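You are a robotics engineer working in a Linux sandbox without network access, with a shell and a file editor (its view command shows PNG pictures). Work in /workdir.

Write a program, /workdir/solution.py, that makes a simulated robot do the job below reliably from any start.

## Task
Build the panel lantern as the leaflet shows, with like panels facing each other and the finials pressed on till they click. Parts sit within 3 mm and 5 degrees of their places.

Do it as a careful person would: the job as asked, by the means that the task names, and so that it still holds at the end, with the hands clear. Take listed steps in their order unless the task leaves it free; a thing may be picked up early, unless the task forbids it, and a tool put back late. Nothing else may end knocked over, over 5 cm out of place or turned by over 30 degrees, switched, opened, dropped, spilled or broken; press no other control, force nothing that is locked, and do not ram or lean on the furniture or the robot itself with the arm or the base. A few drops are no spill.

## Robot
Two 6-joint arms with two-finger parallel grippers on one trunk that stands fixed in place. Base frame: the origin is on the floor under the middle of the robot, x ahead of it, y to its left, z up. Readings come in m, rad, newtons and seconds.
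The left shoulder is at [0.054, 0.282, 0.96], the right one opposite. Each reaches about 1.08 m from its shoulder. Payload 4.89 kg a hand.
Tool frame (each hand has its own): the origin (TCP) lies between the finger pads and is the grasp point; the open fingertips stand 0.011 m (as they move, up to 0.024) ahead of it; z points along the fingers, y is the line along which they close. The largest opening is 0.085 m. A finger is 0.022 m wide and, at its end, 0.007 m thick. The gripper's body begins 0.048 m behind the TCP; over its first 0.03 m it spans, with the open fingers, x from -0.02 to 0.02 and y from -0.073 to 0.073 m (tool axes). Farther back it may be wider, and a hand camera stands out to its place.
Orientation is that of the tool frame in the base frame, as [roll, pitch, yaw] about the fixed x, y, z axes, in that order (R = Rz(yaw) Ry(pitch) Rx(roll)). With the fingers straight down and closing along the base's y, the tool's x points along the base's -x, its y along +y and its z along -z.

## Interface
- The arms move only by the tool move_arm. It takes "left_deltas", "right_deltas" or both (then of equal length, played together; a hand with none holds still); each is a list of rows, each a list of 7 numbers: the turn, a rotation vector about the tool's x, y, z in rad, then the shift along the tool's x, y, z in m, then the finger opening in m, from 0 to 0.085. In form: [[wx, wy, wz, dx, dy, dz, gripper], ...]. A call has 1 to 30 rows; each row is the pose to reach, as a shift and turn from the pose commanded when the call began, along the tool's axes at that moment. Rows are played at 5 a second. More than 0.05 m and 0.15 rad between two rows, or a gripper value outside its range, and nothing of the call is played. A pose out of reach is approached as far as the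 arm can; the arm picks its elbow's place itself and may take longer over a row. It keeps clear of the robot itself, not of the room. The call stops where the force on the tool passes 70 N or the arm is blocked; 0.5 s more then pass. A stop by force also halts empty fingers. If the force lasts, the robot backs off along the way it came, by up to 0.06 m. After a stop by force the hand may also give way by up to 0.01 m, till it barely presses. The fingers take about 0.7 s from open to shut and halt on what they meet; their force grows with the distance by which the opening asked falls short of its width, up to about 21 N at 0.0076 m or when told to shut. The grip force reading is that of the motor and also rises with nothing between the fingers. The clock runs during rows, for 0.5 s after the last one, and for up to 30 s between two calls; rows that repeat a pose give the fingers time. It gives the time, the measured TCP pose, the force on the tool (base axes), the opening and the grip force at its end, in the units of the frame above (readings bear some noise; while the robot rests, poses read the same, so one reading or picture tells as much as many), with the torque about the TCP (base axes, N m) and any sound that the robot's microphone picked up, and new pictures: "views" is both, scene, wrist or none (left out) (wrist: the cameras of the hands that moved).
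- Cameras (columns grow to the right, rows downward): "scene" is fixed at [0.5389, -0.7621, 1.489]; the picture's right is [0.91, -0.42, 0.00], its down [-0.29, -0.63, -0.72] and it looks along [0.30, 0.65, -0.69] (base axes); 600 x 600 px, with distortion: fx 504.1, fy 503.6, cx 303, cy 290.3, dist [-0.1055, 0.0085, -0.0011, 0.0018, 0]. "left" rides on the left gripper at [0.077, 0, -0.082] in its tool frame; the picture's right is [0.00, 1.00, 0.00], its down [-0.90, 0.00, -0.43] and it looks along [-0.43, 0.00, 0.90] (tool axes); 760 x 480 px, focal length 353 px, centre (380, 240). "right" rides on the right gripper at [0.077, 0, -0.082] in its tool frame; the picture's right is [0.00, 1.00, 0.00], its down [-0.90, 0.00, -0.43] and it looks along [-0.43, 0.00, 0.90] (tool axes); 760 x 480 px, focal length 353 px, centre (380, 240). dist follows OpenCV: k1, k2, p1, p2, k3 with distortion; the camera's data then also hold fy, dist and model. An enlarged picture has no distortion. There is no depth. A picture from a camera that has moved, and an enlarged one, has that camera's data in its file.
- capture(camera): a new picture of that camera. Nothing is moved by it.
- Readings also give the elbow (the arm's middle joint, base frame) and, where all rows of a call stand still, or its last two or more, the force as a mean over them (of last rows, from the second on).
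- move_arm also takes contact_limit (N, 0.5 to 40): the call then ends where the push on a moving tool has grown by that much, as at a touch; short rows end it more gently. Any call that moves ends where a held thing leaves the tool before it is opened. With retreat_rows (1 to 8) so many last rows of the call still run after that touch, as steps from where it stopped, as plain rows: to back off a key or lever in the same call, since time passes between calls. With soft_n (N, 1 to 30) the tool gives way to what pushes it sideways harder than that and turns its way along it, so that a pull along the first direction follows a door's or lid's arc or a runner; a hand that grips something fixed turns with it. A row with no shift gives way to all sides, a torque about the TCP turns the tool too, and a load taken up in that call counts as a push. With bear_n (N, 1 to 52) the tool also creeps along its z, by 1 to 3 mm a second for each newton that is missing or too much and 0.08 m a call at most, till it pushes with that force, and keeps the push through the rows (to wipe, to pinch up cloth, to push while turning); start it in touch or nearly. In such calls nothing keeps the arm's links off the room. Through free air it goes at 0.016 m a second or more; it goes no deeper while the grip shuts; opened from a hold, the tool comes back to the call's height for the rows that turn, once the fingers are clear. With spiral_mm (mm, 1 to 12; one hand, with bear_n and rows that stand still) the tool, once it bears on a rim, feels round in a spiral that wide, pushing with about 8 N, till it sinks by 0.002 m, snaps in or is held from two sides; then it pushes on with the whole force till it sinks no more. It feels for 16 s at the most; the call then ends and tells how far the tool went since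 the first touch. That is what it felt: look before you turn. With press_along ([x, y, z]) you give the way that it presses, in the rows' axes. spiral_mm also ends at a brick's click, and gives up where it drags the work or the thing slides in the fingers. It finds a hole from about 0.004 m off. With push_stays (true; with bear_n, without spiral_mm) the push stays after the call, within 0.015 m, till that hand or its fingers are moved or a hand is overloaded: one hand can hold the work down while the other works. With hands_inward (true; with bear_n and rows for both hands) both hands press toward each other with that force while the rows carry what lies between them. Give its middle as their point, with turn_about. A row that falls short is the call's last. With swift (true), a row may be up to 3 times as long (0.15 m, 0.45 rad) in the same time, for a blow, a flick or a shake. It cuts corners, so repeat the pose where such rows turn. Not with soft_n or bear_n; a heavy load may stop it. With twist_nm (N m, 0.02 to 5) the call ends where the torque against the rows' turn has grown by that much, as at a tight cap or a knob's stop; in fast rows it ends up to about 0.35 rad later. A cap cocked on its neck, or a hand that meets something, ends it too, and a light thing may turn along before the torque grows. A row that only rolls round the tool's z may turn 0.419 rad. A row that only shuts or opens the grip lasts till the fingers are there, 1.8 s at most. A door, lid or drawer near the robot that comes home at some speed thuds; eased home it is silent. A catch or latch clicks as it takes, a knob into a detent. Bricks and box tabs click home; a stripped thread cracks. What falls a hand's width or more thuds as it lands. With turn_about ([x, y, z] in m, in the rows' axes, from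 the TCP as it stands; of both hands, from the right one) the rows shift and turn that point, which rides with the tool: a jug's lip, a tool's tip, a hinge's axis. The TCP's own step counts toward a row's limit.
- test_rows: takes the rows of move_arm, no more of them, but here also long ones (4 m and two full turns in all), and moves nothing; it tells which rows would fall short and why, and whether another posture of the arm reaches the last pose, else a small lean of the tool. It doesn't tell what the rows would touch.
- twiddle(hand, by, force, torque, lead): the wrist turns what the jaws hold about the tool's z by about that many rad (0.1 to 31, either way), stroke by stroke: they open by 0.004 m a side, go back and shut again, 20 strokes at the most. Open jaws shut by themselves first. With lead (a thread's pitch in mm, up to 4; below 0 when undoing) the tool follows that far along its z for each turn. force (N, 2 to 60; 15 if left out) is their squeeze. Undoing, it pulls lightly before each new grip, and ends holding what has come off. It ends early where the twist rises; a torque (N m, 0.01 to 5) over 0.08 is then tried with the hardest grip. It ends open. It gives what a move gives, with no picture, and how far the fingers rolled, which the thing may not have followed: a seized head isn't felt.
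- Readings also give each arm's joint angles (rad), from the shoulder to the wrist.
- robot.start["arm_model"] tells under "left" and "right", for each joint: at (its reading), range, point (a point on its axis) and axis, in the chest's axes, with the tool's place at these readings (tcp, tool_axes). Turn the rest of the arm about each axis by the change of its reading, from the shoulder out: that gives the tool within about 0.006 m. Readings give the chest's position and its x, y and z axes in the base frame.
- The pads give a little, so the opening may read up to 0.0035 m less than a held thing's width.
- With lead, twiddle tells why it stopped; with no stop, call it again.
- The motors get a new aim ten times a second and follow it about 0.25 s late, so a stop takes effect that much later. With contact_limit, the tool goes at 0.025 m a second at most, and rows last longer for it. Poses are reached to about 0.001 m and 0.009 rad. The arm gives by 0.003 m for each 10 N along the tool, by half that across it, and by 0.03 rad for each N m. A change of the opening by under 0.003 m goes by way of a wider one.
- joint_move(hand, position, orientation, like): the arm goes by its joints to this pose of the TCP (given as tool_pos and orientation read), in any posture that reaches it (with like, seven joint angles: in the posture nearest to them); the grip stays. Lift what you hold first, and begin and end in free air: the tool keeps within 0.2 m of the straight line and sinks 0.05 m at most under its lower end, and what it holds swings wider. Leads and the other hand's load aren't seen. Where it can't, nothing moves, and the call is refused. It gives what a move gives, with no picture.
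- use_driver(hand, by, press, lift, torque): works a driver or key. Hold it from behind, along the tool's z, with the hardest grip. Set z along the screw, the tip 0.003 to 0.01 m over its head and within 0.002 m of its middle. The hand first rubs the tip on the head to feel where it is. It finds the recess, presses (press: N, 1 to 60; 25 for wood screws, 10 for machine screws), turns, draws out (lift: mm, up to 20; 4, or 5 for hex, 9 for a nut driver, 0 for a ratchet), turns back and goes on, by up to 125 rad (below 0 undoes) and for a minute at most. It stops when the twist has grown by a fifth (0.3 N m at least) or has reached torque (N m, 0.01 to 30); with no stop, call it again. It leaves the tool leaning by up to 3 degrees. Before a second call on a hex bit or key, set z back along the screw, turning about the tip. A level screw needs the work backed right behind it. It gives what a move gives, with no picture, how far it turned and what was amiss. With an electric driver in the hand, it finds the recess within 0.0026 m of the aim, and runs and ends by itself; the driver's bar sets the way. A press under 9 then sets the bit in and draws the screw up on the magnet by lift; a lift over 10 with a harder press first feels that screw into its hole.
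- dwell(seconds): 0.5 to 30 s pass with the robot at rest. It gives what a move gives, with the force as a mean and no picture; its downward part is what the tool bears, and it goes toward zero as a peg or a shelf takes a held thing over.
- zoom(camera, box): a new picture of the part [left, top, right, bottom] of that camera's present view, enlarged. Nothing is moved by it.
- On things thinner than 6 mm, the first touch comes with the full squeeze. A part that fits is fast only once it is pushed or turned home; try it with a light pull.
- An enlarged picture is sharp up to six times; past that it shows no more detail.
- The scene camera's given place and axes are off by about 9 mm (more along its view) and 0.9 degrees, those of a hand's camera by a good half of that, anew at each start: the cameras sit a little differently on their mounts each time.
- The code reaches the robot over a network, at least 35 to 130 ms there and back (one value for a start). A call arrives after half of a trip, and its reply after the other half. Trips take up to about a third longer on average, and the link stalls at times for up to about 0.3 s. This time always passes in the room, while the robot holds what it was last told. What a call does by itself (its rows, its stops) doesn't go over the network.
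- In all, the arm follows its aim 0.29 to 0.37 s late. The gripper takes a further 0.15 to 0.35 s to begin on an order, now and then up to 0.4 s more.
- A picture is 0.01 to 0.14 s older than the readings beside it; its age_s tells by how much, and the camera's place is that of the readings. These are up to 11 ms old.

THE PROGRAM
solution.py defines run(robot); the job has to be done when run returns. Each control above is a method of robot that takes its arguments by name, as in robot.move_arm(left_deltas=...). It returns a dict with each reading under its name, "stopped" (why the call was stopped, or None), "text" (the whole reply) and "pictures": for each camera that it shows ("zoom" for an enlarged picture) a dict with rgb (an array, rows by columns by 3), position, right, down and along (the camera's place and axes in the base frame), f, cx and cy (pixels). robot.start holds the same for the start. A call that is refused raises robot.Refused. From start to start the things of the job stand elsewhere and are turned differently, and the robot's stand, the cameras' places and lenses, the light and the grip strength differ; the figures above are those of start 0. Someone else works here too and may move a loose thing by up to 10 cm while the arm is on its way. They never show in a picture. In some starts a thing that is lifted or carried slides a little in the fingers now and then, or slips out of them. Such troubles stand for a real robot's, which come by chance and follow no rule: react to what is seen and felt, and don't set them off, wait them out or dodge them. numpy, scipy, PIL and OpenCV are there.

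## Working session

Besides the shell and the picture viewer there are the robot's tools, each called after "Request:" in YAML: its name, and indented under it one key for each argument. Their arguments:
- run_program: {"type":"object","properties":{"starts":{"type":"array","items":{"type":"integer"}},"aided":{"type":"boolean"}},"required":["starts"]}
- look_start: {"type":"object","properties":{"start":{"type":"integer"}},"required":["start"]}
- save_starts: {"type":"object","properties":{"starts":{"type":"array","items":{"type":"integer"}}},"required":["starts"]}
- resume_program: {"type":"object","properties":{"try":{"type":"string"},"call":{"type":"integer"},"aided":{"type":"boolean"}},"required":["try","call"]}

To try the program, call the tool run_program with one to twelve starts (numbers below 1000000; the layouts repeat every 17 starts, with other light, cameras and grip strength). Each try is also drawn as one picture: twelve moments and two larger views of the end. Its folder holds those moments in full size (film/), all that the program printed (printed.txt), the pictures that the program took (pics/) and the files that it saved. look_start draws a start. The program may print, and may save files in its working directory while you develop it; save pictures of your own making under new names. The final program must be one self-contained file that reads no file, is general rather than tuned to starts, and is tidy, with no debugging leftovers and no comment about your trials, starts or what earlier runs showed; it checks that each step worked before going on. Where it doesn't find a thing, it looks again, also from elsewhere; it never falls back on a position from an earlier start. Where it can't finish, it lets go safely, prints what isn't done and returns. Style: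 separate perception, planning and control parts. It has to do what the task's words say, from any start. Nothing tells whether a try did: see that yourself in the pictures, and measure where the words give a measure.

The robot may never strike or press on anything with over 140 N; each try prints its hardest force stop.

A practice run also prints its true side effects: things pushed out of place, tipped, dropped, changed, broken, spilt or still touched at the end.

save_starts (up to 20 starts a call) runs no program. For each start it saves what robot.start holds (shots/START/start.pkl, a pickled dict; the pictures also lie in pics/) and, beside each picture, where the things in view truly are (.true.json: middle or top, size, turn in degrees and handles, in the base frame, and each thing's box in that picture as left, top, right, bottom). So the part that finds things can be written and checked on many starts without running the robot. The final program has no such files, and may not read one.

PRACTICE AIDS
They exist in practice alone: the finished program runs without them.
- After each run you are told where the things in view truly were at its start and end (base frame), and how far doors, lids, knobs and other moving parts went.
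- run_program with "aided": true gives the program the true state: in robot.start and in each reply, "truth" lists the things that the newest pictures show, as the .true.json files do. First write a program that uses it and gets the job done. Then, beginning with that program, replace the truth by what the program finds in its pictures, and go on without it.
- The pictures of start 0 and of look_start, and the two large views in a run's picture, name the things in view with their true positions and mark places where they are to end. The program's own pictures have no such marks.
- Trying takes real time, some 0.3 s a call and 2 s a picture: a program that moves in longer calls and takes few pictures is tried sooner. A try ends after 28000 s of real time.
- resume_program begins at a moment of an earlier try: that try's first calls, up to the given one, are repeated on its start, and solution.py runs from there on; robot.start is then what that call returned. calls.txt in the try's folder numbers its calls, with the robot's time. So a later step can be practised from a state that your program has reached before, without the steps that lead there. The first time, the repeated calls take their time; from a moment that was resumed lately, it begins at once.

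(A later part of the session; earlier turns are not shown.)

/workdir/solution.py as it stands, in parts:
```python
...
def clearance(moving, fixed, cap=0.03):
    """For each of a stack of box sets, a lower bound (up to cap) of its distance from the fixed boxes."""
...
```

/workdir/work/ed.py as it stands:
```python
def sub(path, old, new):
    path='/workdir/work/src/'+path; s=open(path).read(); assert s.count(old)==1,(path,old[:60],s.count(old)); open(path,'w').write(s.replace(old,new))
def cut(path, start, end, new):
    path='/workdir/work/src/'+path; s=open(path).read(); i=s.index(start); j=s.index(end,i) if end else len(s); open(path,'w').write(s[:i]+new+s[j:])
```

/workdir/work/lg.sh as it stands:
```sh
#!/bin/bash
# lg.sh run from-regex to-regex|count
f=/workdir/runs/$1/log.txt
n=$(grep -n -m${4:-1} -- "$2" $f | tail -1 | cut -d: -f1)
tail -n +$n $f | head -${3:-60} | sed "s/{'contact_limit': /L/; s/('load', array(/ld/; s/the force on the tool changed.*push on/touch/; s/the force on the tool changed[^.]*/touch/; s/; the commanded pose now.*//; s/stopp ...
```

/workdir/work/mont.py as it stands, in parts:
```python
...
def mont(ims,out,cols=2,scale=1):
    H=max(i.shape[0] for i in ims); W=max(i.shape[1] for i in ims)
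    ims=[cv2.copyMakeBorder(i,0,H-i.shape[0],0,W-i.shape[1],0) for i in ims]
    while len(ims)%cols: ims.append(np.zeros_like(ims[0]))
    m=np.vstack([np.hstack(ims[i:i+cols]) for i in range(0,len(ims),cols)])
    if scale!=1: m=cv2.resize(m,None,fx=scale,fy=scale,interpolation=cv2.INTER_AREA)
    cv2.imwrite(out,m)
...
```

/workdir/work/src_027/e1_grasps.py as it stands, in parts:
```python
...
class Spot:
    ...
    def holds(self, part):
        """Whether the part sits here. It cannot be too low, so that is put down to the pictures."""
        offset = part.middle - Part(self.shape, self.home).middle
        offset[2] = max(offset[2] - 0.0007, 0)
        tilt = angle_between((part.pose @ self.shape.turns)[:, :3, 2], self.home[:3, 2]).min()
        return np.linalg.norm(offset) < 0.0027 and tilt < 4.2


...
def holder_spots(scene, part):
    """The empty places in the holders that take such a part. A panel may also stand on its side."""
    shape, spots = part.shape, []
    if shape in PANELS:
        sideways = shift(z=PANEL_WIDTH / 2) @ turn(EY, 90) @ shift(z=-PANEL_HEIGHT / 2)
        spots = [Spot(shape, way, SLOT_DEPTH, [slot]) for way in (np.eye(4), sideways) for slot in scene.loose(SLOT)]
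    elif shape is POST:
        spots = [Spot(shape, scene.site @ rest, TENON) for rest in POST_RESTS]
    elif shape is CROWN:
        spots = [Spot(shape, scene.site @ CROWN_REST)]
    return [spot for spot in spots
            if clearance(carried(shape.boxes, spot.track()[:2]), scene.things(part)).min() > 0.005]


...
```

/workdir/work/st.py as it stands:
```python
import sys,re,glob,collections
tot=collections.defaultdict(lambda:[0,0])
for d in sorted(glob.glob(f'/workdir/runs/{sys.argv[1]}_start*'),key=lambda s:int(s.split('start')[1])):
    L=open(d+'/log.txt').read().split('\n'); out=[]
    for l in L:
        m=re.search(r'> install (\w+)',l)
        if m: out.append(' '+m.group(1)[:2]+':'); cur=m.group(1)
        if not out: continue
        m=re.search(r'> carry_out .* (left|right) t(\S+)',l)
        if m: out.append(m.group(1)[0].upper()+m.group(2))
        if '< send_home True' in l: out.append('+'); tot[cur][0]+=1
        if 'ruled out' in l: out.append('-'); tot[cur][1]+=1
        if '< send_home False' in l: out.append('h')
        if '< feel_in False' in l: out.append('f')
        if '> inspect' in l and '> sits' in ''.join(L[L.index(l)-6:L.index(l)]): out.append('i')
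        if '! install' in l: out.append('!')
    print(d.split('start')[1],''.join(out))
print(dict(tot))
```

```bash
cd /workdir/work && python3 - <<'E'
from ed import *
sub('e1_grasps.py',"""    return [spot for spot in spots
            if clearance(""","""    return [spot for spot in spots if not spot.holds(part)
            and clearance(""")
E
python3 build.py x && wc -l ../solution.py && python3 st.py 021 2>&1 | tail -14
```

```text
2132 ../solution.py
17  ca:R30-+ ch:R45+ po:L55+ po:L40+ po:L25+ po:L25--+ bl:L76^-+ bl:L45+ re:R30+ re:L30+ cr:R30+ di:R30---+ fi:R45+ fi:L45-+ fi:R30+ fi:R30+
18  ca:L30+ ch:R30+ po:L40+ po:L25-+ po:L25--+ po:L25+ bl:L65+ bl:L30+ re:R15+ re:L15-+ cr:R30+ di:R30+ fi:R30! fi:R30^+ fi:L30+ fi:R30+ fi:L22+
21  ca:R30+ ch:R30! ch:R15+ po:R25-+ po:L40+ po:L40+ po:L25+ bl:R45^-+ bl:L45+ re:R15+ re:L30+ cr:R30+ di:R30+ fi:R22+ fi:R30+ fi:R22--+ fi:R22+
22  ca:R30+ ch:R30+ po:L25+ po:L25+ po:L25+ po:L25+ bl:L45+ bl:L15+ re:L15+ re:L15+ cr:R30+ di:R30+ fi:L30+ fi:L30+ fi:R22+ fi:R30+
24  ca:L30+ ch:R30+ po:L40+ po:L25+ po:L25+ po:L25+ bl:L65+ bl:L30+ re:R15-+ re:L15+ cr:R30+ di:R30+ fi:R30+ fi:L30+ fi:R22+ fi:R45^+
25  ca:L30+ ch:L30+ po:L25+ po:L25+ po:L25-+ po:L25+ bl:L55^-+ bl:L15+ re:L15+ re:L15-+ cr:R30+ di:R30! di:L30+ fi:L30! fi:L30^+ fi:L30+ fi:R22+ fi:R30! fi:R90+
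28  ca:L30+ ch:R30-+ po:L55-------f+ po:L40-+ po:L25+ po:L25+ bl:L65-------f-+i! bl:L65-------f---+! bl:L45+i! bl:! bl:! bl:!
31  ca:R30+ ch:R30+ po:L40+ po:L25--+ po:L25-+ po:L25+ bl:L55+ bl:L15+ re:L30+ re:L15+ cr:R30! cr:! cr:! cr:! cr:! cr:!
32  ca:R30+ ch:R45+ po:L40+ po:L25-+ po:L25-+ po:L25-+ bl:L55-+ bl:L15-+ re:L30-+ re:L15+ cr:R30+ di:R30-+ fi:L30+ fi:L30+ fi:R22+ fi:R22+
33  ca:L30+ ch:R30+ po:L25+ po:L25+ po:L25+ po:L25-+ bl:L45-+ bl:L15-+ re:L15+ re:L15+ cr:R30+ di:R30+ fi:L30+ fi:L30+ fi:R22+ fi:R30+
{'candle': [10, 1], 'chimney': [10, 1], 'post': [40, 22], 'blue': [21, 25], 'red': [18, 4], 'crown': [8, 0], 'diffuser': [8, 4], 'finial': [32, 3]}
```

Request:
run_program:
  starts: [34]

```text
start 34: the program ran to its end; ended at 624 s after 268 calls; force stops 0; side effects: none; picture: runs/028_start34/film.png
truly, at the start (base frame, m): battery candle middle [0.705, 0.177, 0.767], turned 114.0 degrees; opal chimney middle [0.707, -0.474, 0.765], turned 162.0 degrees; grooved post middle [0.769, 0.3, 0.835], turned -90.0 degrees; grooved post middle [0.834, 0.3, 0.835], turned -90.0 degrees; grooved post middle [0.899, 0.3, 0.835], turned -90.0 degrees; grooved post middle [0.964, 0.3, 0.835], turned -90.0 degrees; fabric panel middle [0.9, 0.19, 0.811], turned -90.0 degrees; fabric panel middle [0.768, 0.19, 0.812], turned -90.0 degrees; fabric panel middle [0.965, 0.19, 0.811], turned -90.0 degrees; fabric panel middle [0.835, 0.19, 0.811], turned -90.0 degrees; crown frame middle [0.914, -0.2, 0.769], turned -90.0 degrees; opal diffuser middle [0.895, -0.451, 0.76], turned 117.0 degrees; finial middle [0.728, -0.346, 0.764], turned -95.0 degrees; finial middle [0.766, -0.036, 0.764], turned 123.0 degrees; finial middle [0.841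, -0.338, 0.764], turned 104.0 degrees; finial middle [0.91, -0.319, 0.764], turned -122.0 degrees
truly, at the end (base frame, m): battery candle middle [0.92, 0.0, 0.799], turned 117.0 degrees; opal chimney middle [0.918, 0.0, 0.815], turned 68.0 degrees; grooved post middle [0.977, -0.061, 0.839], turned -90.0 degrees; grooved post middle [0.977, 0.061, 0.839], turned -90.0 degrees; grooved post middle [0.861, -0.059, 0.839], turned -91.0 degrees; grooved post middle [0.861, 0.058, 0.839], turned -90.0 degrees; fabric panel middle [0.974, 0.0, 0.852], turned -93.0 degrees; fabric panel middle [0.769, 0.19, 0.811], turned -90.0 degrees; fabric panel middle [0.964, 0.19, 0.811], turned -90.0 degrees; fabric panel middle [0.834, 0.19, 0.811], turned -90.0 degrees; crown frame middle [0.914, -0.2, 0.769], turned -90.0 degrees; opal diffuser middle [0.895, -0.451, 0.76], turned 117.0 degrees; finial middle [0.728, -0.346, 0.764], turned -95.0 degrees; finial middle [0.766, -0.036, 0.764], turned 123.0 degrees; finial middle [0.841, -0.338, 0.764], turned 104.0 degrees; finial middle [0.91, -0.319, 0.764], turned -122.0 degrees
Trying again: the blue panel has slid so that its place is out of reach.
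Trying again: the blue panel has slid so that its place is out of reach.
Trying again: the blue panel cannot be taken straight to its place.
Trying again: the blue panel cannot be taken straight to its place.
Trying again: the blue panel cannot be taken straight to its place.
Trying again: the blue panel cannot be taken straight to its place.
Trying again: the blue panel cannot be taken straight to its place.
Trying again: the blue panel cannot be taken straight to its place.
Giving up: the blue panel could not be fitted.
Not done: blue panel, blue panel, red panel, red panel, crown, diffuser, finial, finial, finial, finial.
```

View /workdir/runs/028_start34/film.png

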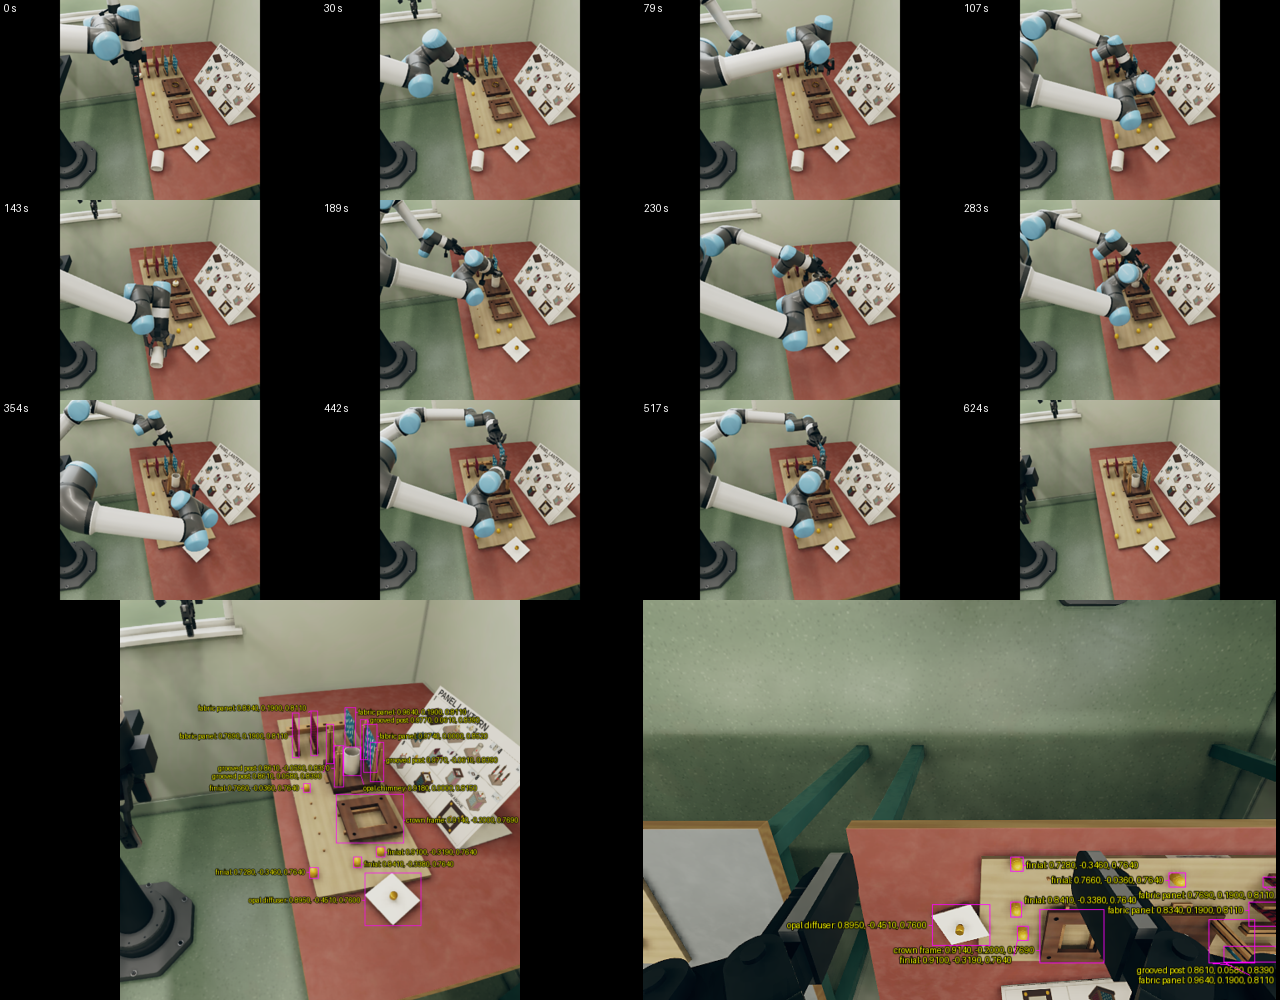

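```bash
cd /workdir/work && python3 build.py x dev.py && cat src/c1_robot.py src/e2_paths.py
```

```text
# ======================================================================================
# The robot's build: kinematics and bulk of an arm (the right one mirrors the left one)
# ======================================================================================

SIDES = {'left': 1, 'right': -1}
SHOULDER_POINT = np.array([0.06, 0.42, 0.96])
UPPER_ARM, FOREARM, WRIST_OFFSET, WRIST_LINK, HAND_LENGTH = 0.425, 0.392, 0.134, 0.1, 0.242
JOINT_LOW = np.array([-2.9, -1.6, -0.1, -1.08, 0.2, -2.9])
JOINT_HIGH = np.array([2.9, 1.9, 2.6, 4.7, 2.9, 2.9])
WIDE_OPEN, FINGER_WIDTH = 0.085, 0.022
SLIDE = 0.018  # room that is left under a load, which may slide down in the fingers
FINGERS_DOWN = frame(axes=np.diag([-1.0, 1.0, -1.0]))
CAMERA_MOUNT = frame((0.077, 0, -0.082), np.array([[0, 1, 0], [-0.9025, 0, -0.4307], [-0.4307, 0, 0.9025]]).T)


def arm_plane(heading):
    out = np.stack([np.cos(heading), np.sin(heading), 0 * heading], -1)
    return out, np.cross(UP, out)


def joints_for(side, poses):
    """Joint angles (rad) for tool poses, and the length of reach left over (below 0: out of reach)."""
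    mirror = np.array([1, SIDES[side], 1])
    x, z, tcp = (poses[..., :3, k] * mirror for k in (0, 2, 3))
    wrist = tcp - HAND_LENGTH * z - SHOULDER_POINT
    distance = np.maximum(np.hypot(wrist[..., 0], wrist[..., 1]), WRIST_OFFSET)
    heading = np.arctan2(wrist[..., 1], wrist[..., 0]) + np.arcsin(WRIST_OFFSET / distance)
    out, across = arm_plane(heading)
    link = unit(np.cross(z, across))
    joint = wrist - WRIST_LINK * link
    ahead, height = np.sum(joint * out, -1), joint[..., 2]
    stretch = np.hypot(ahead, height)
    elbow = np.arccos(np.clip((stretch ** 2 - UPPER_ARM ** 2 - FOREARM ** 2) / (2 * UPPER_ARM * FOREARM), -1, 1))
    lift = np.arctan2(ahead, height) - np.arctan2(FOREARM * np.sin(elbow), UPPER_ARM + FOREARM * np.cos(elbow))
    joints = np.stack([-heading, lift, elbow, lift + elbow - np.arctan2(-link[..., 2], np.sum(link * out, -1)),
                       np.arccos(np.clip(-np.sum(z * across, -1), -1, 1)),
                       np.arctan2(np.sum(np.cross(link, x) * z, -1), -np.sum(link * x, -1))], -1)
    within = np.minimum(joints - JOINT_LOW, JOINT_HIGH - joints).min(-1)
    return joints, np.minimum(UPPER_ARM + FOREARM - stretch, 0.3 * within)


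def posture(side, joints):
    """The tool poses for a stack of joint angles, and boxes round the links of the arm."""
    q = joints.T[..., None]
    mirror = np.array([1, SIDES[side], 1])
    out, across = arm_plane(-joints[:, 0])
    elbow = SHOULDER_POINT + UPPER_ARM * (np.sin(q[1]) * out + np.cos(q[1]) * UP)
    joint = elbow + FOREARM * (np.sin(q[1] + q[2]) * out + np.cos(q[1] + q[2]) * UP)
    link = np.cos(q[1] + q[2] - q[3]) * out - np.sin(q[1] + q[2] - q[3]) * UP
    bend = joint - WRIST_OFFSET * across
    wrist = bend + WRIST_LINK * link
    z = -across * np.cos(q[4]) - np.cross(link, across) * np.sin(q[4])
    x = np.cross(z, link) * np.sin(q[5]) - link * np.cos(q[5])
    poses = np.tile(np.eye(4), (len(joints), 1, 1))
    poses[:, :3] = np.stack([x * mirror, np.cross(z * mirror, x * mirror), z * mirror,
                             (wrist + HAND_LENGTH * z) * mirror], -1)
    inward = WRIST_OFFSET * across
    links = np.stack([beams(SHOULDER_POINT - inward, elbow - inward, across, 0.13, 0.13),
                      beams(elbow + 0.055 * across, elbow - inward - 0.07 * across, link, 0.14, 0.14),
                      beams(elbow, joint, across, 0.1, 0.1),
                      beams(joint + 0.06 * across, bend, link, 0.085, 0.085),
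                      beams(bend - 0.06 * link, wrist, across, 0.08, 0.08),
                      beams(wrist - 0.06 * z, wrist + 0.07 * z, link, 0.08, 0.08)], 1)
    links[:, :, :4] *= mirror
    return poses, links


def fingertips(opening):
    """How far the fingertips stand ahead of the tool's origin."""
    return 0.024 - 0.013 * (opening / WIDE_OPEN) ** 2


def finger_boxes(opening):
    """The outer halves of the fingers, in the tool's frame."""
    tip, face, across = fingertips(opening), opening / 2, (-FINGER_WIDTH / 2, FINGER_WIDTH / 2)
    return join(*(block(across, (s * face, s * (face + thickness)), (tip - back, tip - front))
                  for s in (-1, 1) for thickness, front, back in ((0.007, 0, 0.037), (0.013, 0.007, 0.045))))


def hand_boxes(opening):
    """The rest of the gripper, and its camera."""
    tip, face = fingertips(opening), opening / 2
    boxes = [drum(0.039, -0.18, -0.085), block((-0.02, 0.02), (-0.04, 0.04), (-0.09, -0.051)),
             block((0.068, 0.102), (-0.02, 0.02), (-0.112, -0.078)),
             block((0.03, 0.08), (-0.01, 0.01), (-0.118, -0.094)),
             block((-0.058, -0.03), (-0.02, 0.02), (-0.118, -0.08))]
    for s in (-1, 1):
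        root, knuckle = np.array([0, s * (face + 0.012), tip - 0.042]), np.array([0, s * (0.056 + 0.2 * face), -0.068])
        boxes += [beams(root, knuckle, EX, 0.028, 0.02)[None],
                  beams(root, np.array([0, s * 0.014, -0.07]), EX, 0.038, 0.012)[None],
                  block((-0.014, 0.014), (s * 0.03, knuckle[1] + s * 0.008), (-0.09, -0.06))]
    return join(*boxes)


def whole_hand(opening):
    return join(hand_boxes(opening), finger_boxes(opening))


def arm_boxes(side, poses, hand, load=join()):
    """The arm's bulk at a stack of tool poses; the boxes of hand and load are in the tool's frame."""
    return np.concatenate([posture(side, joints_for(side, poses)[0])[1], carried(join(hand, load), poses),
                           carried(load, moved(poses, -SLIDE * UP))], 1)


# ======================================================================================
# Planning: ways through the air, and places to look from
# ======================================================================================

HOMES = {side: shift(0.46, 0.45 * sign, 1.12) @ FINGERS_DOWN for side, sign in SIDES.items()}
TRAVEL_MARGIN = 0.018
EXITS = ((0.04, 0), (0.08, 0.015), (0.13, 0.01), (0.13, 0.05), (0.2, 0.08), (0.06, 0.08), (0.16, 0.2))
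DETOURS = ((0.15, 0.05), (0.25, 0.1), (0.3, 0.25))


def distance_between(a, b):
    """A length for the way between poses, in which turns count as they do for the hand's body."""
    cosine = (np.sum(a[..., :3, :3] * b[..., :3, :3], axis=(-1, -2)) - 1) / 2
    return np.linalg.norm((a - b)[..., :3, 3], axis=-1) + 0.15 * np.arccos(np.clip(cosine, -1, 1))


def swing(side, start, goal, shares):
    """The tool poses at these shares of an even move of the joints."""
    first, last = joints_for(side, np.array([start, goal]))[0]
    return posture(side, first + np.outer(shares, last - first))[0]


def swing_rows(side, start, goal):
    """The poses of a move of the joints that starts and ends gently and keeps the limits of a row."""
    for count in itertools.count(2):
        speeds = np.minimum(3, np.minimum(np.arange(count) + 1, count - np.arange(count)))
        poses = swing(side, start, goal, np.r_[0, np.cumsum(speeds) / speeds.sum()])
        steps = np.linalg.norm(difference(poses[:-1], poses[1:]).reshape(-1, 2, 3), axis=2)
        if (steps.max(0) < (0.046, 0.14)).all():
            return [*poses[1:-1], goal]


def raised(side, pose, steps):
    """Those poses in reach that lie above this one and toward the shoulder, by pairs of lengths."""
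    back = unit((SHOULDER_POINT * [1, SIDES[side], 1] - pose[:3, 3]) * [1, 1, 0])
    vias = [moved(pose, up * UP + far * back) for up, far in steps]
    return [via for via in vias if joints_for(side, via)[1] > LEAST_REACH]


def plan_route(side, start, goal, hand, load, obstacles):
    """The poses through which the arm swings to the goal, or None."""
    ends = np.array([start, goal])
    end_gaps = clearance(arm_boxes(side, ends, hand, load), obstacles)

    def passable(a, b):
        poses = swing(side, a, b, np.linspace(0, 1, 2 + int(distance_between(a, b) / 0.015)))
        allowed = np.minimum(end_gaps, 0.8 * end_gaps) - 0.0015 + 0.1 * distance_between(ends, poses[:, None])
        gaps = clearance(arm_boxes(side, poses, hand, load), obstacles, TRAVEL_MARGIN)
        return (gaps >= np.minimum(allowed.min(1), TRAVEL_MARGIN)).all()

    def exits(pose):
        vias = raised(side, pose, EXITS) + raised(side, pose @ shift(z=-0.1), [(0, 0)])
        return [pose] + [via for via in vias if passable(pose, via)]

    def stops(*poses):
        return [pose for pose in poses if pose is not start and pose is not goal] + [goal]

    if joints_for(side, goal)[1] < LEAST_REACH / 2:
        return None
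    if passable(start, goal):
        return [goal]
    outs, intos = exits(start), exits(goal)
    pairs = sorted(itertools.product(outs, intos), key=lambda pair: distance_between(
        np.array([start, *pair]), np.array([*pair, goal])).sum())
    for out, into in pairs:
        if passable(out, into):
            return stops(out, into)
    for middle in swing(side, start, goal, [0.5, 0.3, 0.7]):
        for via in raised(side, middle, DETOURS):
            out = next((pose for pose in outs if passable(pose, via)), None)
            into = None if out is None else next((pose for pose in intos if passable(via, pose)), None)
            if into is not None:
                return stops(out, via, into)
    return None


def has_route(transfer, obstacles):
    hand, load = whole_hand(transfer.how.width), carried(transfer.part.shape.boxes, np.linalg.inv(transfer.grip))
    return bool(plan_route(transfer.side, transfer.lifted, transfer.track[0] @ transfer.grip, hand, load, obstacles))


SIGHT = CAMERA_MOUNT[:3, :3] @ unit(np.array([0, -0.13, 1]))  # a line of sight that the fingers leave free
LOOK_TURNS = np.array([turn(UP, heading) @ turn(EY, -tilt) @ FINGERS_DOWN @ turn(UP, roll)
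                       for heading in range(-120, 121, 20) for tilt in (-15, 5, 22, 40, 55, 70)
                       for roll in (0, -50, 50, -95, 95, -140, 140)])


def plan_views(side, now, points, distance, earlier, obstacles, blockers, steepness):
    """Tool poses from which the camera sees the points, the best first. They are about that far off,
    at least that steep, and across the earlier lines of sight."""
    hand = whole_hand(WIDE_OPEN)
    ranges = np.repeat([distance, 1.35 * distance], len(LOOK_TURNS))
    turns = np.tile(LOOK_TURNS, (2, 1, 1))
    sights = turns[:, :3, :3] @ SIGHT
    eyes = points.mean(0) - ranges[:, None] * sights
    poses = moved(turns, eyes - turns[:, :3, :3] @ CAMERA_MOUNT[:3, 3])
    joints, slack = joints_for(side, poses)
    costs = reach_cost(slack - 0.01) / 2 + ranges / distance + 0.1 * abs(joints - joints_for(side, now)[0]).sum(1)
    costs[-sights[:, 2] < steepness] = np.inf
    for sight in earlier:
        costs += 2.5 * (sights @ sight) ** 4
    best = np.argsort(costs)[:min(250, np.isfinite(costs).sum())]
    best = best[clearance(arm_boxes(side, poses[best], hand), obstacles, 0.022) > 0.02]
    for k in best:
        local = apply(np.linalg.inv(poses[k] @ CAMERA_MOUNT), points)
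        outside = (abs(local[:, :2]) > local[:, 2:] * (1.0, 0.64)).any(1)
        costs[k] += 4 * np.mean(outside | hidden(eyes[k], points, join(blockers, carried(hand, poses[k]))))
    return poses[best[np.argsort(costs[best])]]


class Search:
    """Chooses where to try a part next, from where it has been tried in vain."""

    def __init__(self, spread=0.001, play=0.0006):
        self.play = play
        self.places = np.random.default_rng(0).standard_t(4, (400, 3)) * [spread, spread, 0]
        self.weights = np.ones(len(self.places))
        self.offset = np.zeros(3)

    def rule_out(self, offset):
        self.weights *= 1 - 0.9 * np.exp(-np.sum((self.places - offset)[:, :2] ** 2, 1) / self.play ** 2 / 2)
        nearness = np.exp(-np.sum((self.places - self.places[:, None]) ** 2, 2) / self.play ** 2 / 2)
        self.offset = self.places[np.argmax(nearness @ self.weights)]
```

Request:
run_program:
  starts: [34]
  aided: true

```text
start 34: the program ran to its end; ended at 1021 s after 410 calls; force stops 0; side effects: none; picture: runs/029_start34/film.png
truly, at the start (base frame, m): battery candle middle [0.705, 0.177, 0.767], turned 114.0 degrees; opal chimney middle [0.707, -0.474, 0.765], turned 162.0 degrees; grooved post middle [0.769, 0.3, 0.835], turned -90.0 degrees; grooved post middle [0.834, 0.3, 0.835], turned -90.0 degrees; grooved post middle [0.899, 0.3, 0.835], turned -90.0 degrees; grooved post middle [0.964, 0.3, 0.835], turned -90.0 degrees; fabric panel middle [0.9, 0.19, 0.811], turned -90.0 degrees; fabric panel middle [0.768, 0.19, 0.812], turned -90.0 degrees; fabric panel middle [0.965, 0.19, 0.811], turned -90.0 degrees; fabric panel middle [0.835, 0.19, 0.811], turned -90.0 degrees; crown frame middle [0.914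, -0.2, 0.769], turned -90.0 degrees; opal diffuser middle [0.895, -0.451, 0.76], turned 117.0 degrees; finial middle [0.728, -0.346, 0.764], turned -95.0 degrees; finial middle [0.766, -0.036, 0.764], turned 123.0 degrees; finial middle [0.841, -0.338, 0.764], turned 104.0 degrees; finial middle [0.91, -0.319, 0.764], turned -122.0 degrees
truly, at the end (base frame, m): battery candle middle [0.918, -0.001, 0.799], turned 116.0 degrees; grooved post middle [0.977, -0.058, 0.839], turned -89.0 degrees; grooved post middle [0.977, 0.058, 0.839], turned -90.0 degrees; grooved post middle [0.861, -0.059, 0.839], turned -90.0 degrees; grooved post middle [0.861, 0.057, 0.839], turned -91.0 degrees; fabric panel middle [0.977, 0.0, 0.837], turned -90.0 degrees; fabric panel middle [0.919, -0.059, 0.837], turned -180.0 degrees; fabric panel middle [0.861, 0.0, 0.837], turned -90.0 degrees; fabric panel middle [0.919, 0.058, 0.837], turned 0.0 degrees; crown frame middle [0.919, -0.001, 0.903], turned -90.0 degrees; opal diffuser middle [0.919, 0.0, 0.915], turned -180.0 degrees; finial middle [0.977, 0.058, 0.921], turned -95.0 degrees; finial middle [0.977, -0.058, 0.921], turned 139.0 degrees; finial middle [0.861, -0.059, 0.921], turned 134.0 degrees; finial middle [0.861, 0.057, 0.921], turned -107.0 degrees
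The lantern is built.
t 1021 s, cpu 166 s, 116 views, 410 calls, 422 MB
```

```bash
cd /workdir/work && W=200 ./lg.sh ../runs/029_start34 "install blue panel 0" 60 2>/dev/null || (cat lg.sh); cat ../runs/028_start34/calls.txt | sed -n '150,270p' | cut -c1-120 | head -5
```

```text
 367.3 > install blue panel 0
 367.3 > carry_out blue panel@[-19. 190. 34.] t0 left t71^ c9.7 (0.055, 2.5)
 367.3 > pick blue panel@[-19. 190. 34.] t0 left t71^ c9.7 (0.055, 2.5)
 371.5 #148 l 1 rows [-79.1 58.4 165.4] e [-0.5 -0. 0.2] 0.34 F [-0.1 0.5 0.1] w19.9 sl135 
 377.9 #149 l 25 rows [-20.3 279.8 123.8] e [-0.8 0.8 -0.2] 0.37 F [-0.9 0.8 0.4] w19.9 sl63 
 377.9 view 42 l f590 eye [-20.9 329.6 223.6]
 377.9 fit 190 blue panel [42] 0.60/141 mid [-18.3 189.7 33.6] d0 [0.2 -0.2 0.1] dR [0.1 1. 0.2] tilt0.9 TRUE-fit [0.3 0.9 1.1] t1
 377.9 fit 191 blue panel [42] 0.60/141 mid [-18.3 189.7 33.6] d0 [0.2 -0.2 0.1] dR [0.1 1. 0.2] tilt1.0 TRUE-fit [0.3 1. 1.1] t1
 382.0 #151 l 14 rows [-17.2 243.7 76.4] e [0.6 -0.2 1. ] 0.32 F [-0.5 0.4 0.1] w19.9 sl61 L4} 
 383.5 #152 l 1 rows [-17.3 243.7 76.5] e [0.3 -0.1 0.7] 0.33 F [-0.6 1. 0.1] w2.3 sl61 
 386.8 #153 l 12 rows [-17.3 243.7 123. ] e [0.3 -0.1 -0.8] 0.32 F [-0.3 0.3 -1.1] w2.3 sl61 L10} ld[-18.6, 189.9, 20.5])) 
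 386.8 > insert blue panel@[-18. 190. 80.] t1 left t71^ c9.7 (0.055, 2.5)
 390.0 #154 l 10 rows [24.1 53.6 249.4] e [-1.1 -0.7 -1.3] 0.29 F [0.1 0.1 -0.2] w2.3 sl32 ld[35.9, -0.4, 147.8])) 
 394.4 #155 r 17 rows [-3. -107.6 199. ] e [0.5 0.4 -1.2] 0.39 F [0.8 -0.1 -0.7] w85.4 sl121 
 394.4 > measure left
 394.4 view 43 l f432 eye [12.4 103.8 348.7]
 394.4 view 44 r f651 eye [-105.7 -133.6 230.7]
 394.4 fit 192 base [43, 44] 0.87/13 mid [-0.2 0.2 4.1] d0 [-0.3 0.1 0. ] dR [-0. 0. -0.1] tilt0.1 
 394.4 fit 193 base [43, 44] 0.87/13 mid [-0.3 0.3 4.2] d0 [-0.4 0.1 0. ] dR [-0. 0. -0.1] tilt0.1 
 394.4 fit 194 post [43, 44] 0.81/100 mid [58.1 -57.6 61.1] d0 [-0.1 0.2 0.1] dR [0.1 -0.3 0.3] tilt0.2 TRUE-fit [1. 0.2 1.6] t0
 394.4 fit 195 post [43, 44] 0.81/100 mid [58. -57.5 61.1] d0 [-0.3 0.5 0.2] dR [0.2 -0.2 0.5] tilt0.2 TRUE-fit [1.1 0.1 1.5] t0
 394.4 fit 196 post [43, 44] 0.69/137 mid [58.6 58.3 60.6] d0 [-0.1 0.2 -0.3] dR [-0.2 0. -0.2] tilt0.2 TRUE-fit [0.4 -0.6 2. ] t0
 394.4 fit 197 post [43, 44] 0.70/135 mid [59.1 58.9 59.9] d0 [0. 0.5 -1.1] dR [-0.5 0.3 -0.1] tilt0.6 TRUE-fit [-0.1 -1.3 2.8] t0
 394.4 fit 198 blue panel [43, 44] 0.73/199 mid [29. 1.1 207.5] d0 [-0.4 1.3 0.5] dR [-0.2 0.2 -0.4] tilt6.4 TRUE-fit [0.1 -0.5 1.2] t7
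 394.4 fit 199 blue panel [43, 44] 0.73/199 mid [29. 1.1 207.5] d0 [-0.7 1.2 2.5] dR [-0.2 0.2 -0.4] tilt6.3 TRUE-fit [0.1 -0.5 1.2] t7
 394.4 fit 200 blue panel [43, 44] 0.73/199 mid [29. 1.1 207.5] d0 [-1.6 1.2 10.5] dR [-0.3 0.2 -0.4] tilt6.3 TRUE-fit [0.1 -0.5 1.2] t7
 394.4 fit 201 blue panel [43, 44] 0.52/238 mid [31.1 1.1 188.6] d0 [-0.5 1.1 -0.5] dR [-0.3 0.3 -0.4] tilt6.2 TRUE-fit [-2.1 -0.5 20. ] t7
 394.4 fit 202 blue panel [43, 44] 0.49/257 mid [31.7 1.1 183.4] d0 [-0.8 1.1 2.3] dR [-0.3 0.3 -0.4] tilt6.2 TRUE-fit [-2.6 -0.4 25.2] t7
 396.6 #158 l 1 rows [25.1 52.8 249.7] e [0.2 -0.2 -0.6] 0.43 F [0. -0.5 0. ] w2.3 sl29 ld[36.1, 0.9, 148.2])) 
 398.0 #159 l 2 rows [47.3 53.4 250.6] e [0.4 0.4 0.3] 0.39 F [-0.2 -0.8 -0.4] w2.3 sl7 ld[58.4, 1.5, 149.1])) 
 398.0 > feel_in left blue panel@[52. 1. 208.] t6 left t71^ c9.7 (0.055, 2.5)
 401.4 #160 l 15 rows [52.9 53.5 221.9] e [1.1 0.6 3.2] 0.20 F [-0.9 0.1 0.4] w2.3 sl3 L2} ld[59.6, 1. , 120.3])) row 14: touch
 401.4 ruled out [1.3 0.5 0.2]
 402.6 #161 l 1 rows [52.6 52.4 224.9] e [0.8 -0.5 -0. ] 0.20 F [0.1 0.2 -0.2] w2.3 sl2 ld[59.2, -0.1, 123.3])) 
 404.9 #162 l 7 rows [51.4 52.6 220. ] e [-0.1 -0.3 1.3] 0.20 F [0.3 0.4 0. ] w2.3 sl4 L2} ld[58.1, 0.1, 118.4])) 
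 404.9 ruled out [-0.2 -0.4 -1.7]
 406.1 #163 l 1 rows [51. 51.5 224.2] e [-0.5 -1.4 -0.5] 0.20 F [-0.6 -0.1 -0.3] w2.3 sl4 ld[57.6, -1. , 122.6])) 
 408.4 #164 l 7 rows [51.5 53.7 220. ] e [0.2 0.3 1.3] 0.20 F [-0.3 0.1 -0.3] w2.3 sl4 L2} ld[58.2, 1.2, 118.4])) 
 408.4 ruled out [-0.1 0.7 -1.7]
 409.5 #165 l 1 rows [51.6 53.7 224.7] e [0.3 0.3 -0. ] 0.17 F [0.2 0.2 -0.4] w2.3 sl4 ld[58.3, 1.2, 123.1])) 
 411.9 #166 l 7 rows [51. 52.6 218.8] e [0.2 0. 0.1] 0.20 F [0.3 -0.4 -0.8] w2.3 sl5 L2} ld[57.7, 0.1, 117.2])) 
 416.6 #167 l 19 rows [49.9 52.6 191.5] e [0.8 0.1 -0.3] 0.32 F [-0.4 0.1 0.1] w2.3 sl7 L3} ld[54.1, 0.7, 89.5])) 
 416.6 < feel_in True
 416.6 > send_home left blue panel@[52. 0. 149.] t2 left t71^ c9.7 (0.055, 2.5)
 416.6 > measure left
 416.6 view 45 l f456 eye [45.4 101.8 291.6]
 416.6 view 46 r f781 eye [-105.7 -133.6 230.7]
 416.6 fit 203 base [45, 46] 0.86/32 mid [-0.3 0.5 4.3] d0 [-0.1 0.3 0.2] dR [0. -0. -0.1] tilt0.1 
 416.6 fit 204 base [45, 46] 0.85/32 mid [-0.3 0.6 4.4] d0 [-0.1 0.4 0.3] dR [0. -0. -0.1] tilt0.1 
 416.6 fit 205 post [45, 46] 0.80/174 mid [55.4 -57.8 61.2] d0 [-0.1 -0.3 0.2] dR [-0.1 -1.8 0.3] tilt2.0 TRUE-fit [0.7 0.4 1.4] t2
 416.6 fit 206 post [45, 46] 0.80/175 mid [55.5 -57.7 61.4] d0 [0.4 -0.2 0.4] dR [-0.1 -2. 0.3] tilt2.2 TRUE-fit [0.5 0.3 1.3] t2
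 416.6 fit 207 post [45, 46] 0.66/139 mid [57.1 59.5 60.1] d0 [0.1 -0. -0.5] dR [-0.9 -1.1 0.2] tilt1.5 TRUE-fit [-1.1 -1.8 2.5] t2
 416.6 fit 208 post [45, 46] 0.68/139 mid [57.4 59.8 59.6] d0 [0.5 0.1 -1. ] dR [-1. -1.2 0.3] tilt1.7 TRUE-fit [-1.4 -2.2 3.1] t2
 416.6 fit 209 blue panel [45, 46] 0.67/187 mid [51.8 -0.2 148.8] d0 [0.5 -0.8 -0.1] dR [-0.1 -0.2 0.1] tilt2.7 TRUE-fit [0.2 -0.2 0.9] t3
 416.6 fit 210 blue panel [45, 46] 0.68/186 mid [51.8 -0.2 148.8] d0 [0.4 -0.8 1.9] dR [-0.1 -0.2 0. ] tilt2.7 TRUE-fit [0.2 -0.1 0.9] t3
 416.6 fit 211 blue panel [45, 46] 0.67/187 mid [51.8 -0.3 148.7] d0 [0.1 -0.9 9.8] dR [-0.2 -0.2 0. ] tilt2.7 TRUE-fit [0.2 -0.1 0.9] t3
 416.6 fit 212 blue panel [45, 46] 0.51/148 mid [52.8 -0.2 129.4] d0 [0.8 -0.9 -1.5] dR [-0.3 -0.3 0. ] tilt2.8 TRUE-fit [-0.8 -0.2 20.2] t3
 416.6 fit 213 blue panel [45, 46] 0.48/161 mid [52.3 -1.4 129.6] d0 [-0.6 -4. 6.7] dR [-2. 0.2 -0. ] tilt2.9 TRUE-fit [-0.3 1.1 20. ] t3
 416.6 < send_home False
 422.0 #170 l 15 rows [21.7 54.6 250.1] e [-0.5 -0.2 -0.6] 0.40 F [0.4 -0.4 0.3] w2.3 sl29 ld[32.4, 2. , 148.4])) 
150 367.8 s move_arm
151 367.9 s zoom
152 368.1 s zoom
153 370.2 s move_arm
154 371.3 s move_arm
```

```bash
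cd /workdir/work && W=200 ./lg.sh ../runs/029_start34 "install blue panel 0" 170 | tail -n +60 | grep -v "fit [0-9]* \(base\|blue\)" | head -70; sed -n '140,268p' ../runs/028_start34/calls.txt | tr '\n' ';' | sed 's/move_arm/m/g; s/zoom/z/g; s/ s / /g'
```

```text
 422.0 #170 l 15 rows [21.7 54.6 250.1] e [-0.5 -0.2 -0.6] 0.40 F [0.4 -0.4 0.3] w2.3 sl29 ld[32.4, 2. , 148.4])) 
 427.2 #171 r 19 rows [-69.8 -8.4 199.2] e [1. 0.2 -0.9] 0.48 F [0.8 0.1 -0.2] w85.4 sl172 
 427.2 > measure left
 427.2 view 47 l f431 eye [11.3 103.6 349.9]
 427.2 view 48 r f586 eye [-143.9 66.4 230.8]
 427.2 fit 216 post [47, 48] 0.79/158 mid [58.2 -57.9 61.4] d0 [0.3 -0.3 0.1] dR [-0.1 1.8 -0.7] tilt0.3 TRUE-fit [0.8 0.5 1.3] t0
 427.2 fit 217 post [47, 48] 0.79/159 mid [58.4 -58. 61.3] d0 [0.5 -0.5 0. ] dR [-0.2 1.8 -0.9] tilt0.3 TRUE-fit [0.7 0.6 1.3] t0
 427.2 fit 218 post [47, 48] 0.79/91 mid [58.6 57.8 60.9] d0 [0.1 -0.3 0.7] dR [1. 0.9 0. ] tilt0.2 TRUE-fit [0.5 -0.2 1.8] t0
 427.2 fit 219 post [47, 48] 0.79/92 mid [58.2 57.8 61.3] d0 [0.1 -0.3 1.2] dR [0.9 0.7 -0.1] tilt0.4 TRUE-fit [0.8 -0.2 1.3] t0
 430.4 #174 l 1 rows [25.2 53.9 250.2] e [0.3 0.3 -0.3] 0.24 F [-0.6 -0.4 -0.2] w2.3 sl29 ld[36.7, 0.9, 148.8])) 
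 431.7 #175 l 2 rows [45.7 52.6 249.2] e [-1.2 -1. -1.3] 0.23 F [-0.2 1. -0.1] w2.3 sl9 ld[57.3, -0.4, 147.9])) 
 431.7 > feel_in left blue panel@[51. -1. 207.] t7 left t71^ c9.7 (0.055, 2.5)
 435.7 #176 l 15 rows [51.7 54.2 218.9] e [-0. 0.6 -0. ] 0.48 F [1.5 -1. -0.2] w2.3 sl4 L2} ld[58.7, 1.6, 116.9])) 
 440.2 #177 l 18 rows [50.7 53.6 192.8] e [0.7 0. 0.8] 0.27 F [0.1 1. -0.7] w2.3 sl5 L3} ld[55. , 0.6, 90.8])) 
 440.2 < feel_in True
 440.2 > send_home left blue panel@[52. 0. 150.] t2 left t71^ c9.7 (0.055, 2.5)
 440.2 > measure left
 440.2 view 49 l f459 eye [46.6 102.6 292.7]
 440.2 view 50 r f700 eye [-143.9 66.5 230.8]
 440.2 fit 227 post [49, 50] 0.77/194 mid [55.5 -57.7 61.7] d0 [-0.1 0.2 0.4] dR [0. -1.8 -0. ] tilt2.0 TRUE-fit [0.5 0.3 1. ] t2
 440.2 fit 228 post [49, 50] 0.77/195 mid [55.6 -57.7 61.8] d0 [0.1 0.1 0.5] dR [-0. -2. 0.] tilt2.1 TRUE-fit [0.4 0.3 0.9] t2
 440.2 fit 229 post [49, 50] 0.82/134 mid [58.3 57.9 59.9] d0 [0.4 0.1 -1. ] dR [0. -0.4 0.5] tilt0.6 TRUE-fit [-1.3 -0.3 2.8] t2
 440.2 fit 230 post [49, 50] 0.82/132 mid [58.5 57.9 59.6] d0 [0.8 0.1 -1.2] dR [0. -0.6 0.3] tilt0.8 TRUE-fit [-1.5 -0.3 3. ] t2
 444.8 #180 l 9 rows [51.6 54. 157.4] e [0.3 0.2 -0.1] 0.15 F [-0.1 -0.1 -0.8] w2.3 sl6 L5} ld[55.7, 0.6, 55.3])) 
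 444.8 < send_home True
 446.6 #181 l 1 rows [50.7 54.3 157.4] e [-0.7 0.4 -0. ] 0.15 F [0. -1.5 0.1] w20.2 sl7 
 449.1 #182 l 8 rows [50.1 88.8 207.5] e [0.3 0.3 1.1] 0.15 F [-0.5 0.5 0.6] w20.2 sl6 
 449.1 view 51 l f592 eye [46.1 137.8 307.4]
 449.1 view 52 r f762 eye [-143.9 66.5 230.8]
 449.1 > sits blue panel@[58. 0. 60.] t0
 449.1 < sits True
 449.1 < carry_out True
 449.1 > install blue panel 1
 449.1 > carry_out blue panel@[46. 190. 34.] t0 left t45 c4.8 (0, 0)
 449.1 > pick blue panel@[46. 190. 34.] t0 left t45 c4.8 (0, 0)
 456.7 #185 l 25 rows [44.8 224.2 155.8] e [-0.7 0.6 0.6] 0.22 F [0.2 0.2 -0.5] w20.2 sl9 
 456.7 view 53 l f561 eye [44.5 336.9 155. ]
 460.8 #187 l 14 rows [45.6 200.5 99.5] e [0.3 -0.1 -0.3] 0.21 F [-0.8 -0.9 -0.5] w20.2 sl15 L4} 
 462.5 #188 l 1 rows [45.8 200.6 99.6] e [0.4 0. -0.1] 0.09 F [0.4 0.7 -0.5] w2.3 sl16 
 465.8 #189 l 12 rows [45.9 200.7 148.1] e [0.5 0.1 0.4] 0.12 F [-0.2 0.1 -1.1] w2.3 sl8 L10} ld[45.3, 190.1, 22.5])) 
 465.8 > insert blue panel@[46. 190. 82.] t0 left t45 c4.8 (0, 0)
 465.8 > park right
 472.3 #190 r 26 rows [-459.3 -446.3 346.2] e [-1.4 3. 2.5] 0.45 F [-0.3 0.2 -0.4] w85.4 sl224 
 472.3 < park True
 475.4 #191 l 10 rows [-36.5 11.6 274.9] e [-1.2 0.7 -0.2] 0.17 F [0. -0.4 -1.2] w2.3 sl31 ld[-36.5, 1.3, 149.3])) 
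 479.9 #192 r 16 rows [-148.6 -27.7 234.3] e [-1.1 0. -1.4] 0.33 F [-0.4 0.2 0.5] w85.4 sl263 
 479.9 > measure left
 479.9 view 54 l f424 eye [-36.6 124.8 274.8]
 479.9 view 55 r f472 eye [-216.4 -114.8 241.6]
 479.9 fit 245 post [54, 55] 0.80/203 mid [-58.2 -58.4 61. ] d0 [-0.3 -0.1 -0.6] dR [0.2 -0.3 0.3] tilt0.2 TRUE-fit [1.2 -0. 1.7] t0
 479.9 fit 246 post [54, 55] 0.80/204 mid [-58.2 -58.5 60.9] d0 [-0.4 -0.4 -0.7] dR [0.1 -0.2 0.2] tilt0.1 TRUE-fit [1.3 0.1 1.8] t0
 479.9 fit 247 post [54, 55] 0.71/184 mid [-58. 57.9 61.1] d0 [0.4 0.1 -0.3] dR [0.4 -0.5 0.3] tilt0.5 TRUE-fit [1.1 0.7 1.5] t0
 479.9 fit 248 post [54, 55] 0.73/184 mid [-57.2 58.8 60.5] d0 [1.2 1. -1. ] dR [0.5 -0.5 0.4] tilt0.5 TRUE-fit [0.3 -0.1 2.2] t0
 482.6 #195 l 1 rows [-37.1 9.7 274.8] e [-1.1 -0.5 -0.2] 0.26 F [0.5 -1.1 -0.3] w2.3 sl31 ld[-37.3, -0.5, 149.2])) 
 484.0 #196 l 2 rows [-58.2 10. 275.2] e [-0.2 -0.3 0.2] 0.26 F [0.1 -0.4 0. ] w2.3 sl50 ld[-58.4, -0.2, 149.6])) 
 484.0 > feel_in left blue panel@[-58. -0. 209.] t0 left t45 c4.8 (0, 0)
 487.9 #197 l 15 rows [-57.9 9.8 242.5] e [0.1 -0.5 -0.5] 0.26 F [0.1 0.2 -0.2] w2.3 sl60 L2} ld[-58.1, -0.4, 116.9])) 
 492.4 #198 l 18 rows [-58. 9.9 216.3] e [-0. -0.4 0.3] 0.26 F [0.2 -0.1 0.2] w2.3 sl67 L3} ld[-58.2, -0.3, 90.7])) 
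 492.4 < feel_in True
 492.4 > send_home left blue panel@[-58. -1. 150.] t0 left t45 c4.8 (0, 0)
 492.4 > measure left
 492.4 view 56 l f424 eye [-58.3 122.7 215.8]
 492.4 view 57 r f536 eye [-216.4 -114.9 241.6]
 492.4 fit 256 post [56, 57] 0.83/151 mid [-58.2 -58.5 61. ] d0 [-0.1 -0.1 -0. ] dR [-0. 0. 0.3] tilt0.2 TRUE-fit [1.3 0.1 1.7] t0
 492.4 fit 257 post [56, 57] 0.83/150 mid [-58.3 -58.5 61. ] d0 [-0.2 -0.4 -0. ] dR [-0.1 0.1 0. ] tilt0.1 TRUE-fit [1.3 0.2 1.7] t0
 492.4 fit 258 post [56, 57] 0.72/188 mid [-57.7 58.1 61. ] d0 [0.3 0.2 -0.1] dR [0. 0. -0.3] tilt0.5 TRUE-fit [0.8 0.6 1.7] t0
 492.4 fit 259 post [56, 57] 0.73/186 mid [-57.4 58.5 60.5] d0 [0.8 0.7 -0.6] dR [0.1 -0.1 0. ] tilt0.7 TRUE-fit [0.4 0.1 2.1] t0
 499.3 #201 l 22 rows [-57.5 10.6 129. ] e [-0.4 -0.5 -0.5] 0.35 F [0.6 0.4 0.3] w2.3 sl84 L5} ld[-57.7, -0.4, 3.4])) 
 501.4 #202 l 8 rows [-57. 11.4 125.9] e [0.1 0.3 4.4] 0.26 F [-0.2 -0.5 0.7] w2.3 sl83 L3} ld[-57.4, 0.2, 0.3])) row 7: touch
 501.4 < send_home True
140 341.4 m;141 343.9 m;142 344.0 z;143 344.2 z;144 350.1 m;145 350.2 z;146 354.0 m;147 355.8 m;148 359.1 m;149 364.7 m;150 367.8 m;151 367.9 z;152 368.1 z;153 370.2 m;154 371.3 m;155 374.6 m;156 375.8 m;157 377.8 m;158 379.0 m;159 380.8 m;160 382.0 m;161 384.2 m;162 385.4 m;163 387.7 m;164 390.2 m;165 392.6 m;166 394.1 m;167 396.6 m;168 396.8 z;169 397.0 z;170 400.2 m;171 406.4 m;172 406.6 z;173 410.4 m;174 412.1 m;175 415.4 m;176 418.9 m;177 423.5 m;178 423.6 z;179 423.8 z;180 425.9 m;181 427.3 m;182 431.2 m;183 435.9 m;184 436.1 z;185 436.2 z;186 441.4 m;187 446.7 m;188 446.8 z;189 446.9 z;190 451.4 m;191 455.2 m;192 455.4 z;193 455.5 z;194 457.5 m;195 458.7 m;196 462.6 m;197 465.3 m;198 467.9 m;199 469.4 m;200 471.9 m;201 475.9 m;202 478.0 m;203 478.1 z;204 481.9 m;205 482.0 z;206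 485.2 m;207 485.3 z;208 490.6 m;209 490.7 z;210 495.1 m;211 499.7 m;212 499.8 z;213 503.7 m;214 505.2 m;215 508.5 m;216 512.3 m;217 516.4 m;218 516.5 z;219 516.7 z;220 518.7 m;221 520.1 m;222 524.0 m;223 528.5 m;224 528.7 z;225 528.8 z;226 532.0 m;227 536.8 m;228 536.9 z;229 537.1 z;230 544.2 m;231 548.3 m;232 549.8 m;233 552.4 m;234 556.9 m;235 557.0 z;236 559.8 m;237 560.0 z;238 564.4 m;239 566.4 m;240 566.5 z;241 571.2 m;242 571.3 z;243 576.4 m;244 576.5 z;245 581.6 m;246 581.7 z;247 586.3 m;248 586.4 z;249 589.8 m;250 589.9 z;251 592.2 m;252 592.3 z;253 595.5 m;254 595.7 z;255 598.1 m;256 598.2 z;257 601.5 m;258 601.6 z;259 603.7 m;260 603.8 z;261 607.0 m;262 607.1 z;263 609.2 m;264 609.4 z;265 612.7 m;266 612.8 z;267 619.0 m;268 623.8 m;
```

```bash
cd /workdir/work && ls ../runs/028_start34/pics | grep png | sed -n '40,70p' | tr '\n' ' '; cat mont.py
```

```text
172_zoom.png 174_zoom.png 181_zoom.png 182_zoom.png 200_zoom.png 201_zoom.png 204_zoom.png 211_zoom.png 212_zoom.png 217_zoom.png 218_zoom.png 222_zoom.png 223_zoom.png 226_zoom.png 227_zoom.png 238_zoom.png 240_zoom.png 242_zoom.png 245_zoom.png 248_zoom.png 254_zoom.png 256_zoom.png 261_zoom.png 262_zoom.png 265_zoom.png 266_zoom.png 273_zoom.png 275_zoom.png 278_zoom.png 280_zoom.png 283_zoom.png import sys,pickle,cv2,numpy as np
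def mont(ims,out,cols=2,scale=1):
    H=max(i.shape[0] for i in ims); W=max(i.shape[1] for i in ims)
    ims=[cv2.copyMakeBorder(i,0,H-i.shape[0],0,W-i.shape[1],0) for i in ims]
    while len(ims)%cols: ims.append(np.zeros_like(ims[0]))
    m=np.vstack([np.hstack(ims[i:i+cols]) for i in range(0,len(ims),cols)])
    if scale!=1: m=cv2.resize(m,None,fx=scale,fy=scale,interpolation=cv2.INTER_AREA)
    cv2.imwrite(out,m)
if __name__=='__main__':
    log=pickle.load(open(sys.argv[1]+'/log.pkl','rb'))
    if len(sys.argv)==2:
        for i,l in enumerate(log): print(i,l[0],end='; ')
    else:
        ims=[]
        for i in map(int,sys.argv[2:]):
            im=log[i][2]['rgb'][:,:,::-1].copy(); cv2.putText(im,f'{i} {log[i][0]}',(5,20),0,0.6,(0,0,255),2); ims.append(im)
        mont(ims,'work/m.png')
```

```bash
cd /workdir/work && python3 -c "
from mont import *
P='../runs/028_start34/pics/%d_zoom.png'
mont([cv2.imread(P%k) for k in (217,218,222,223,226,227,261,262,265,266)],'m.png',2,0.7)"
```

```text
(no output)
```

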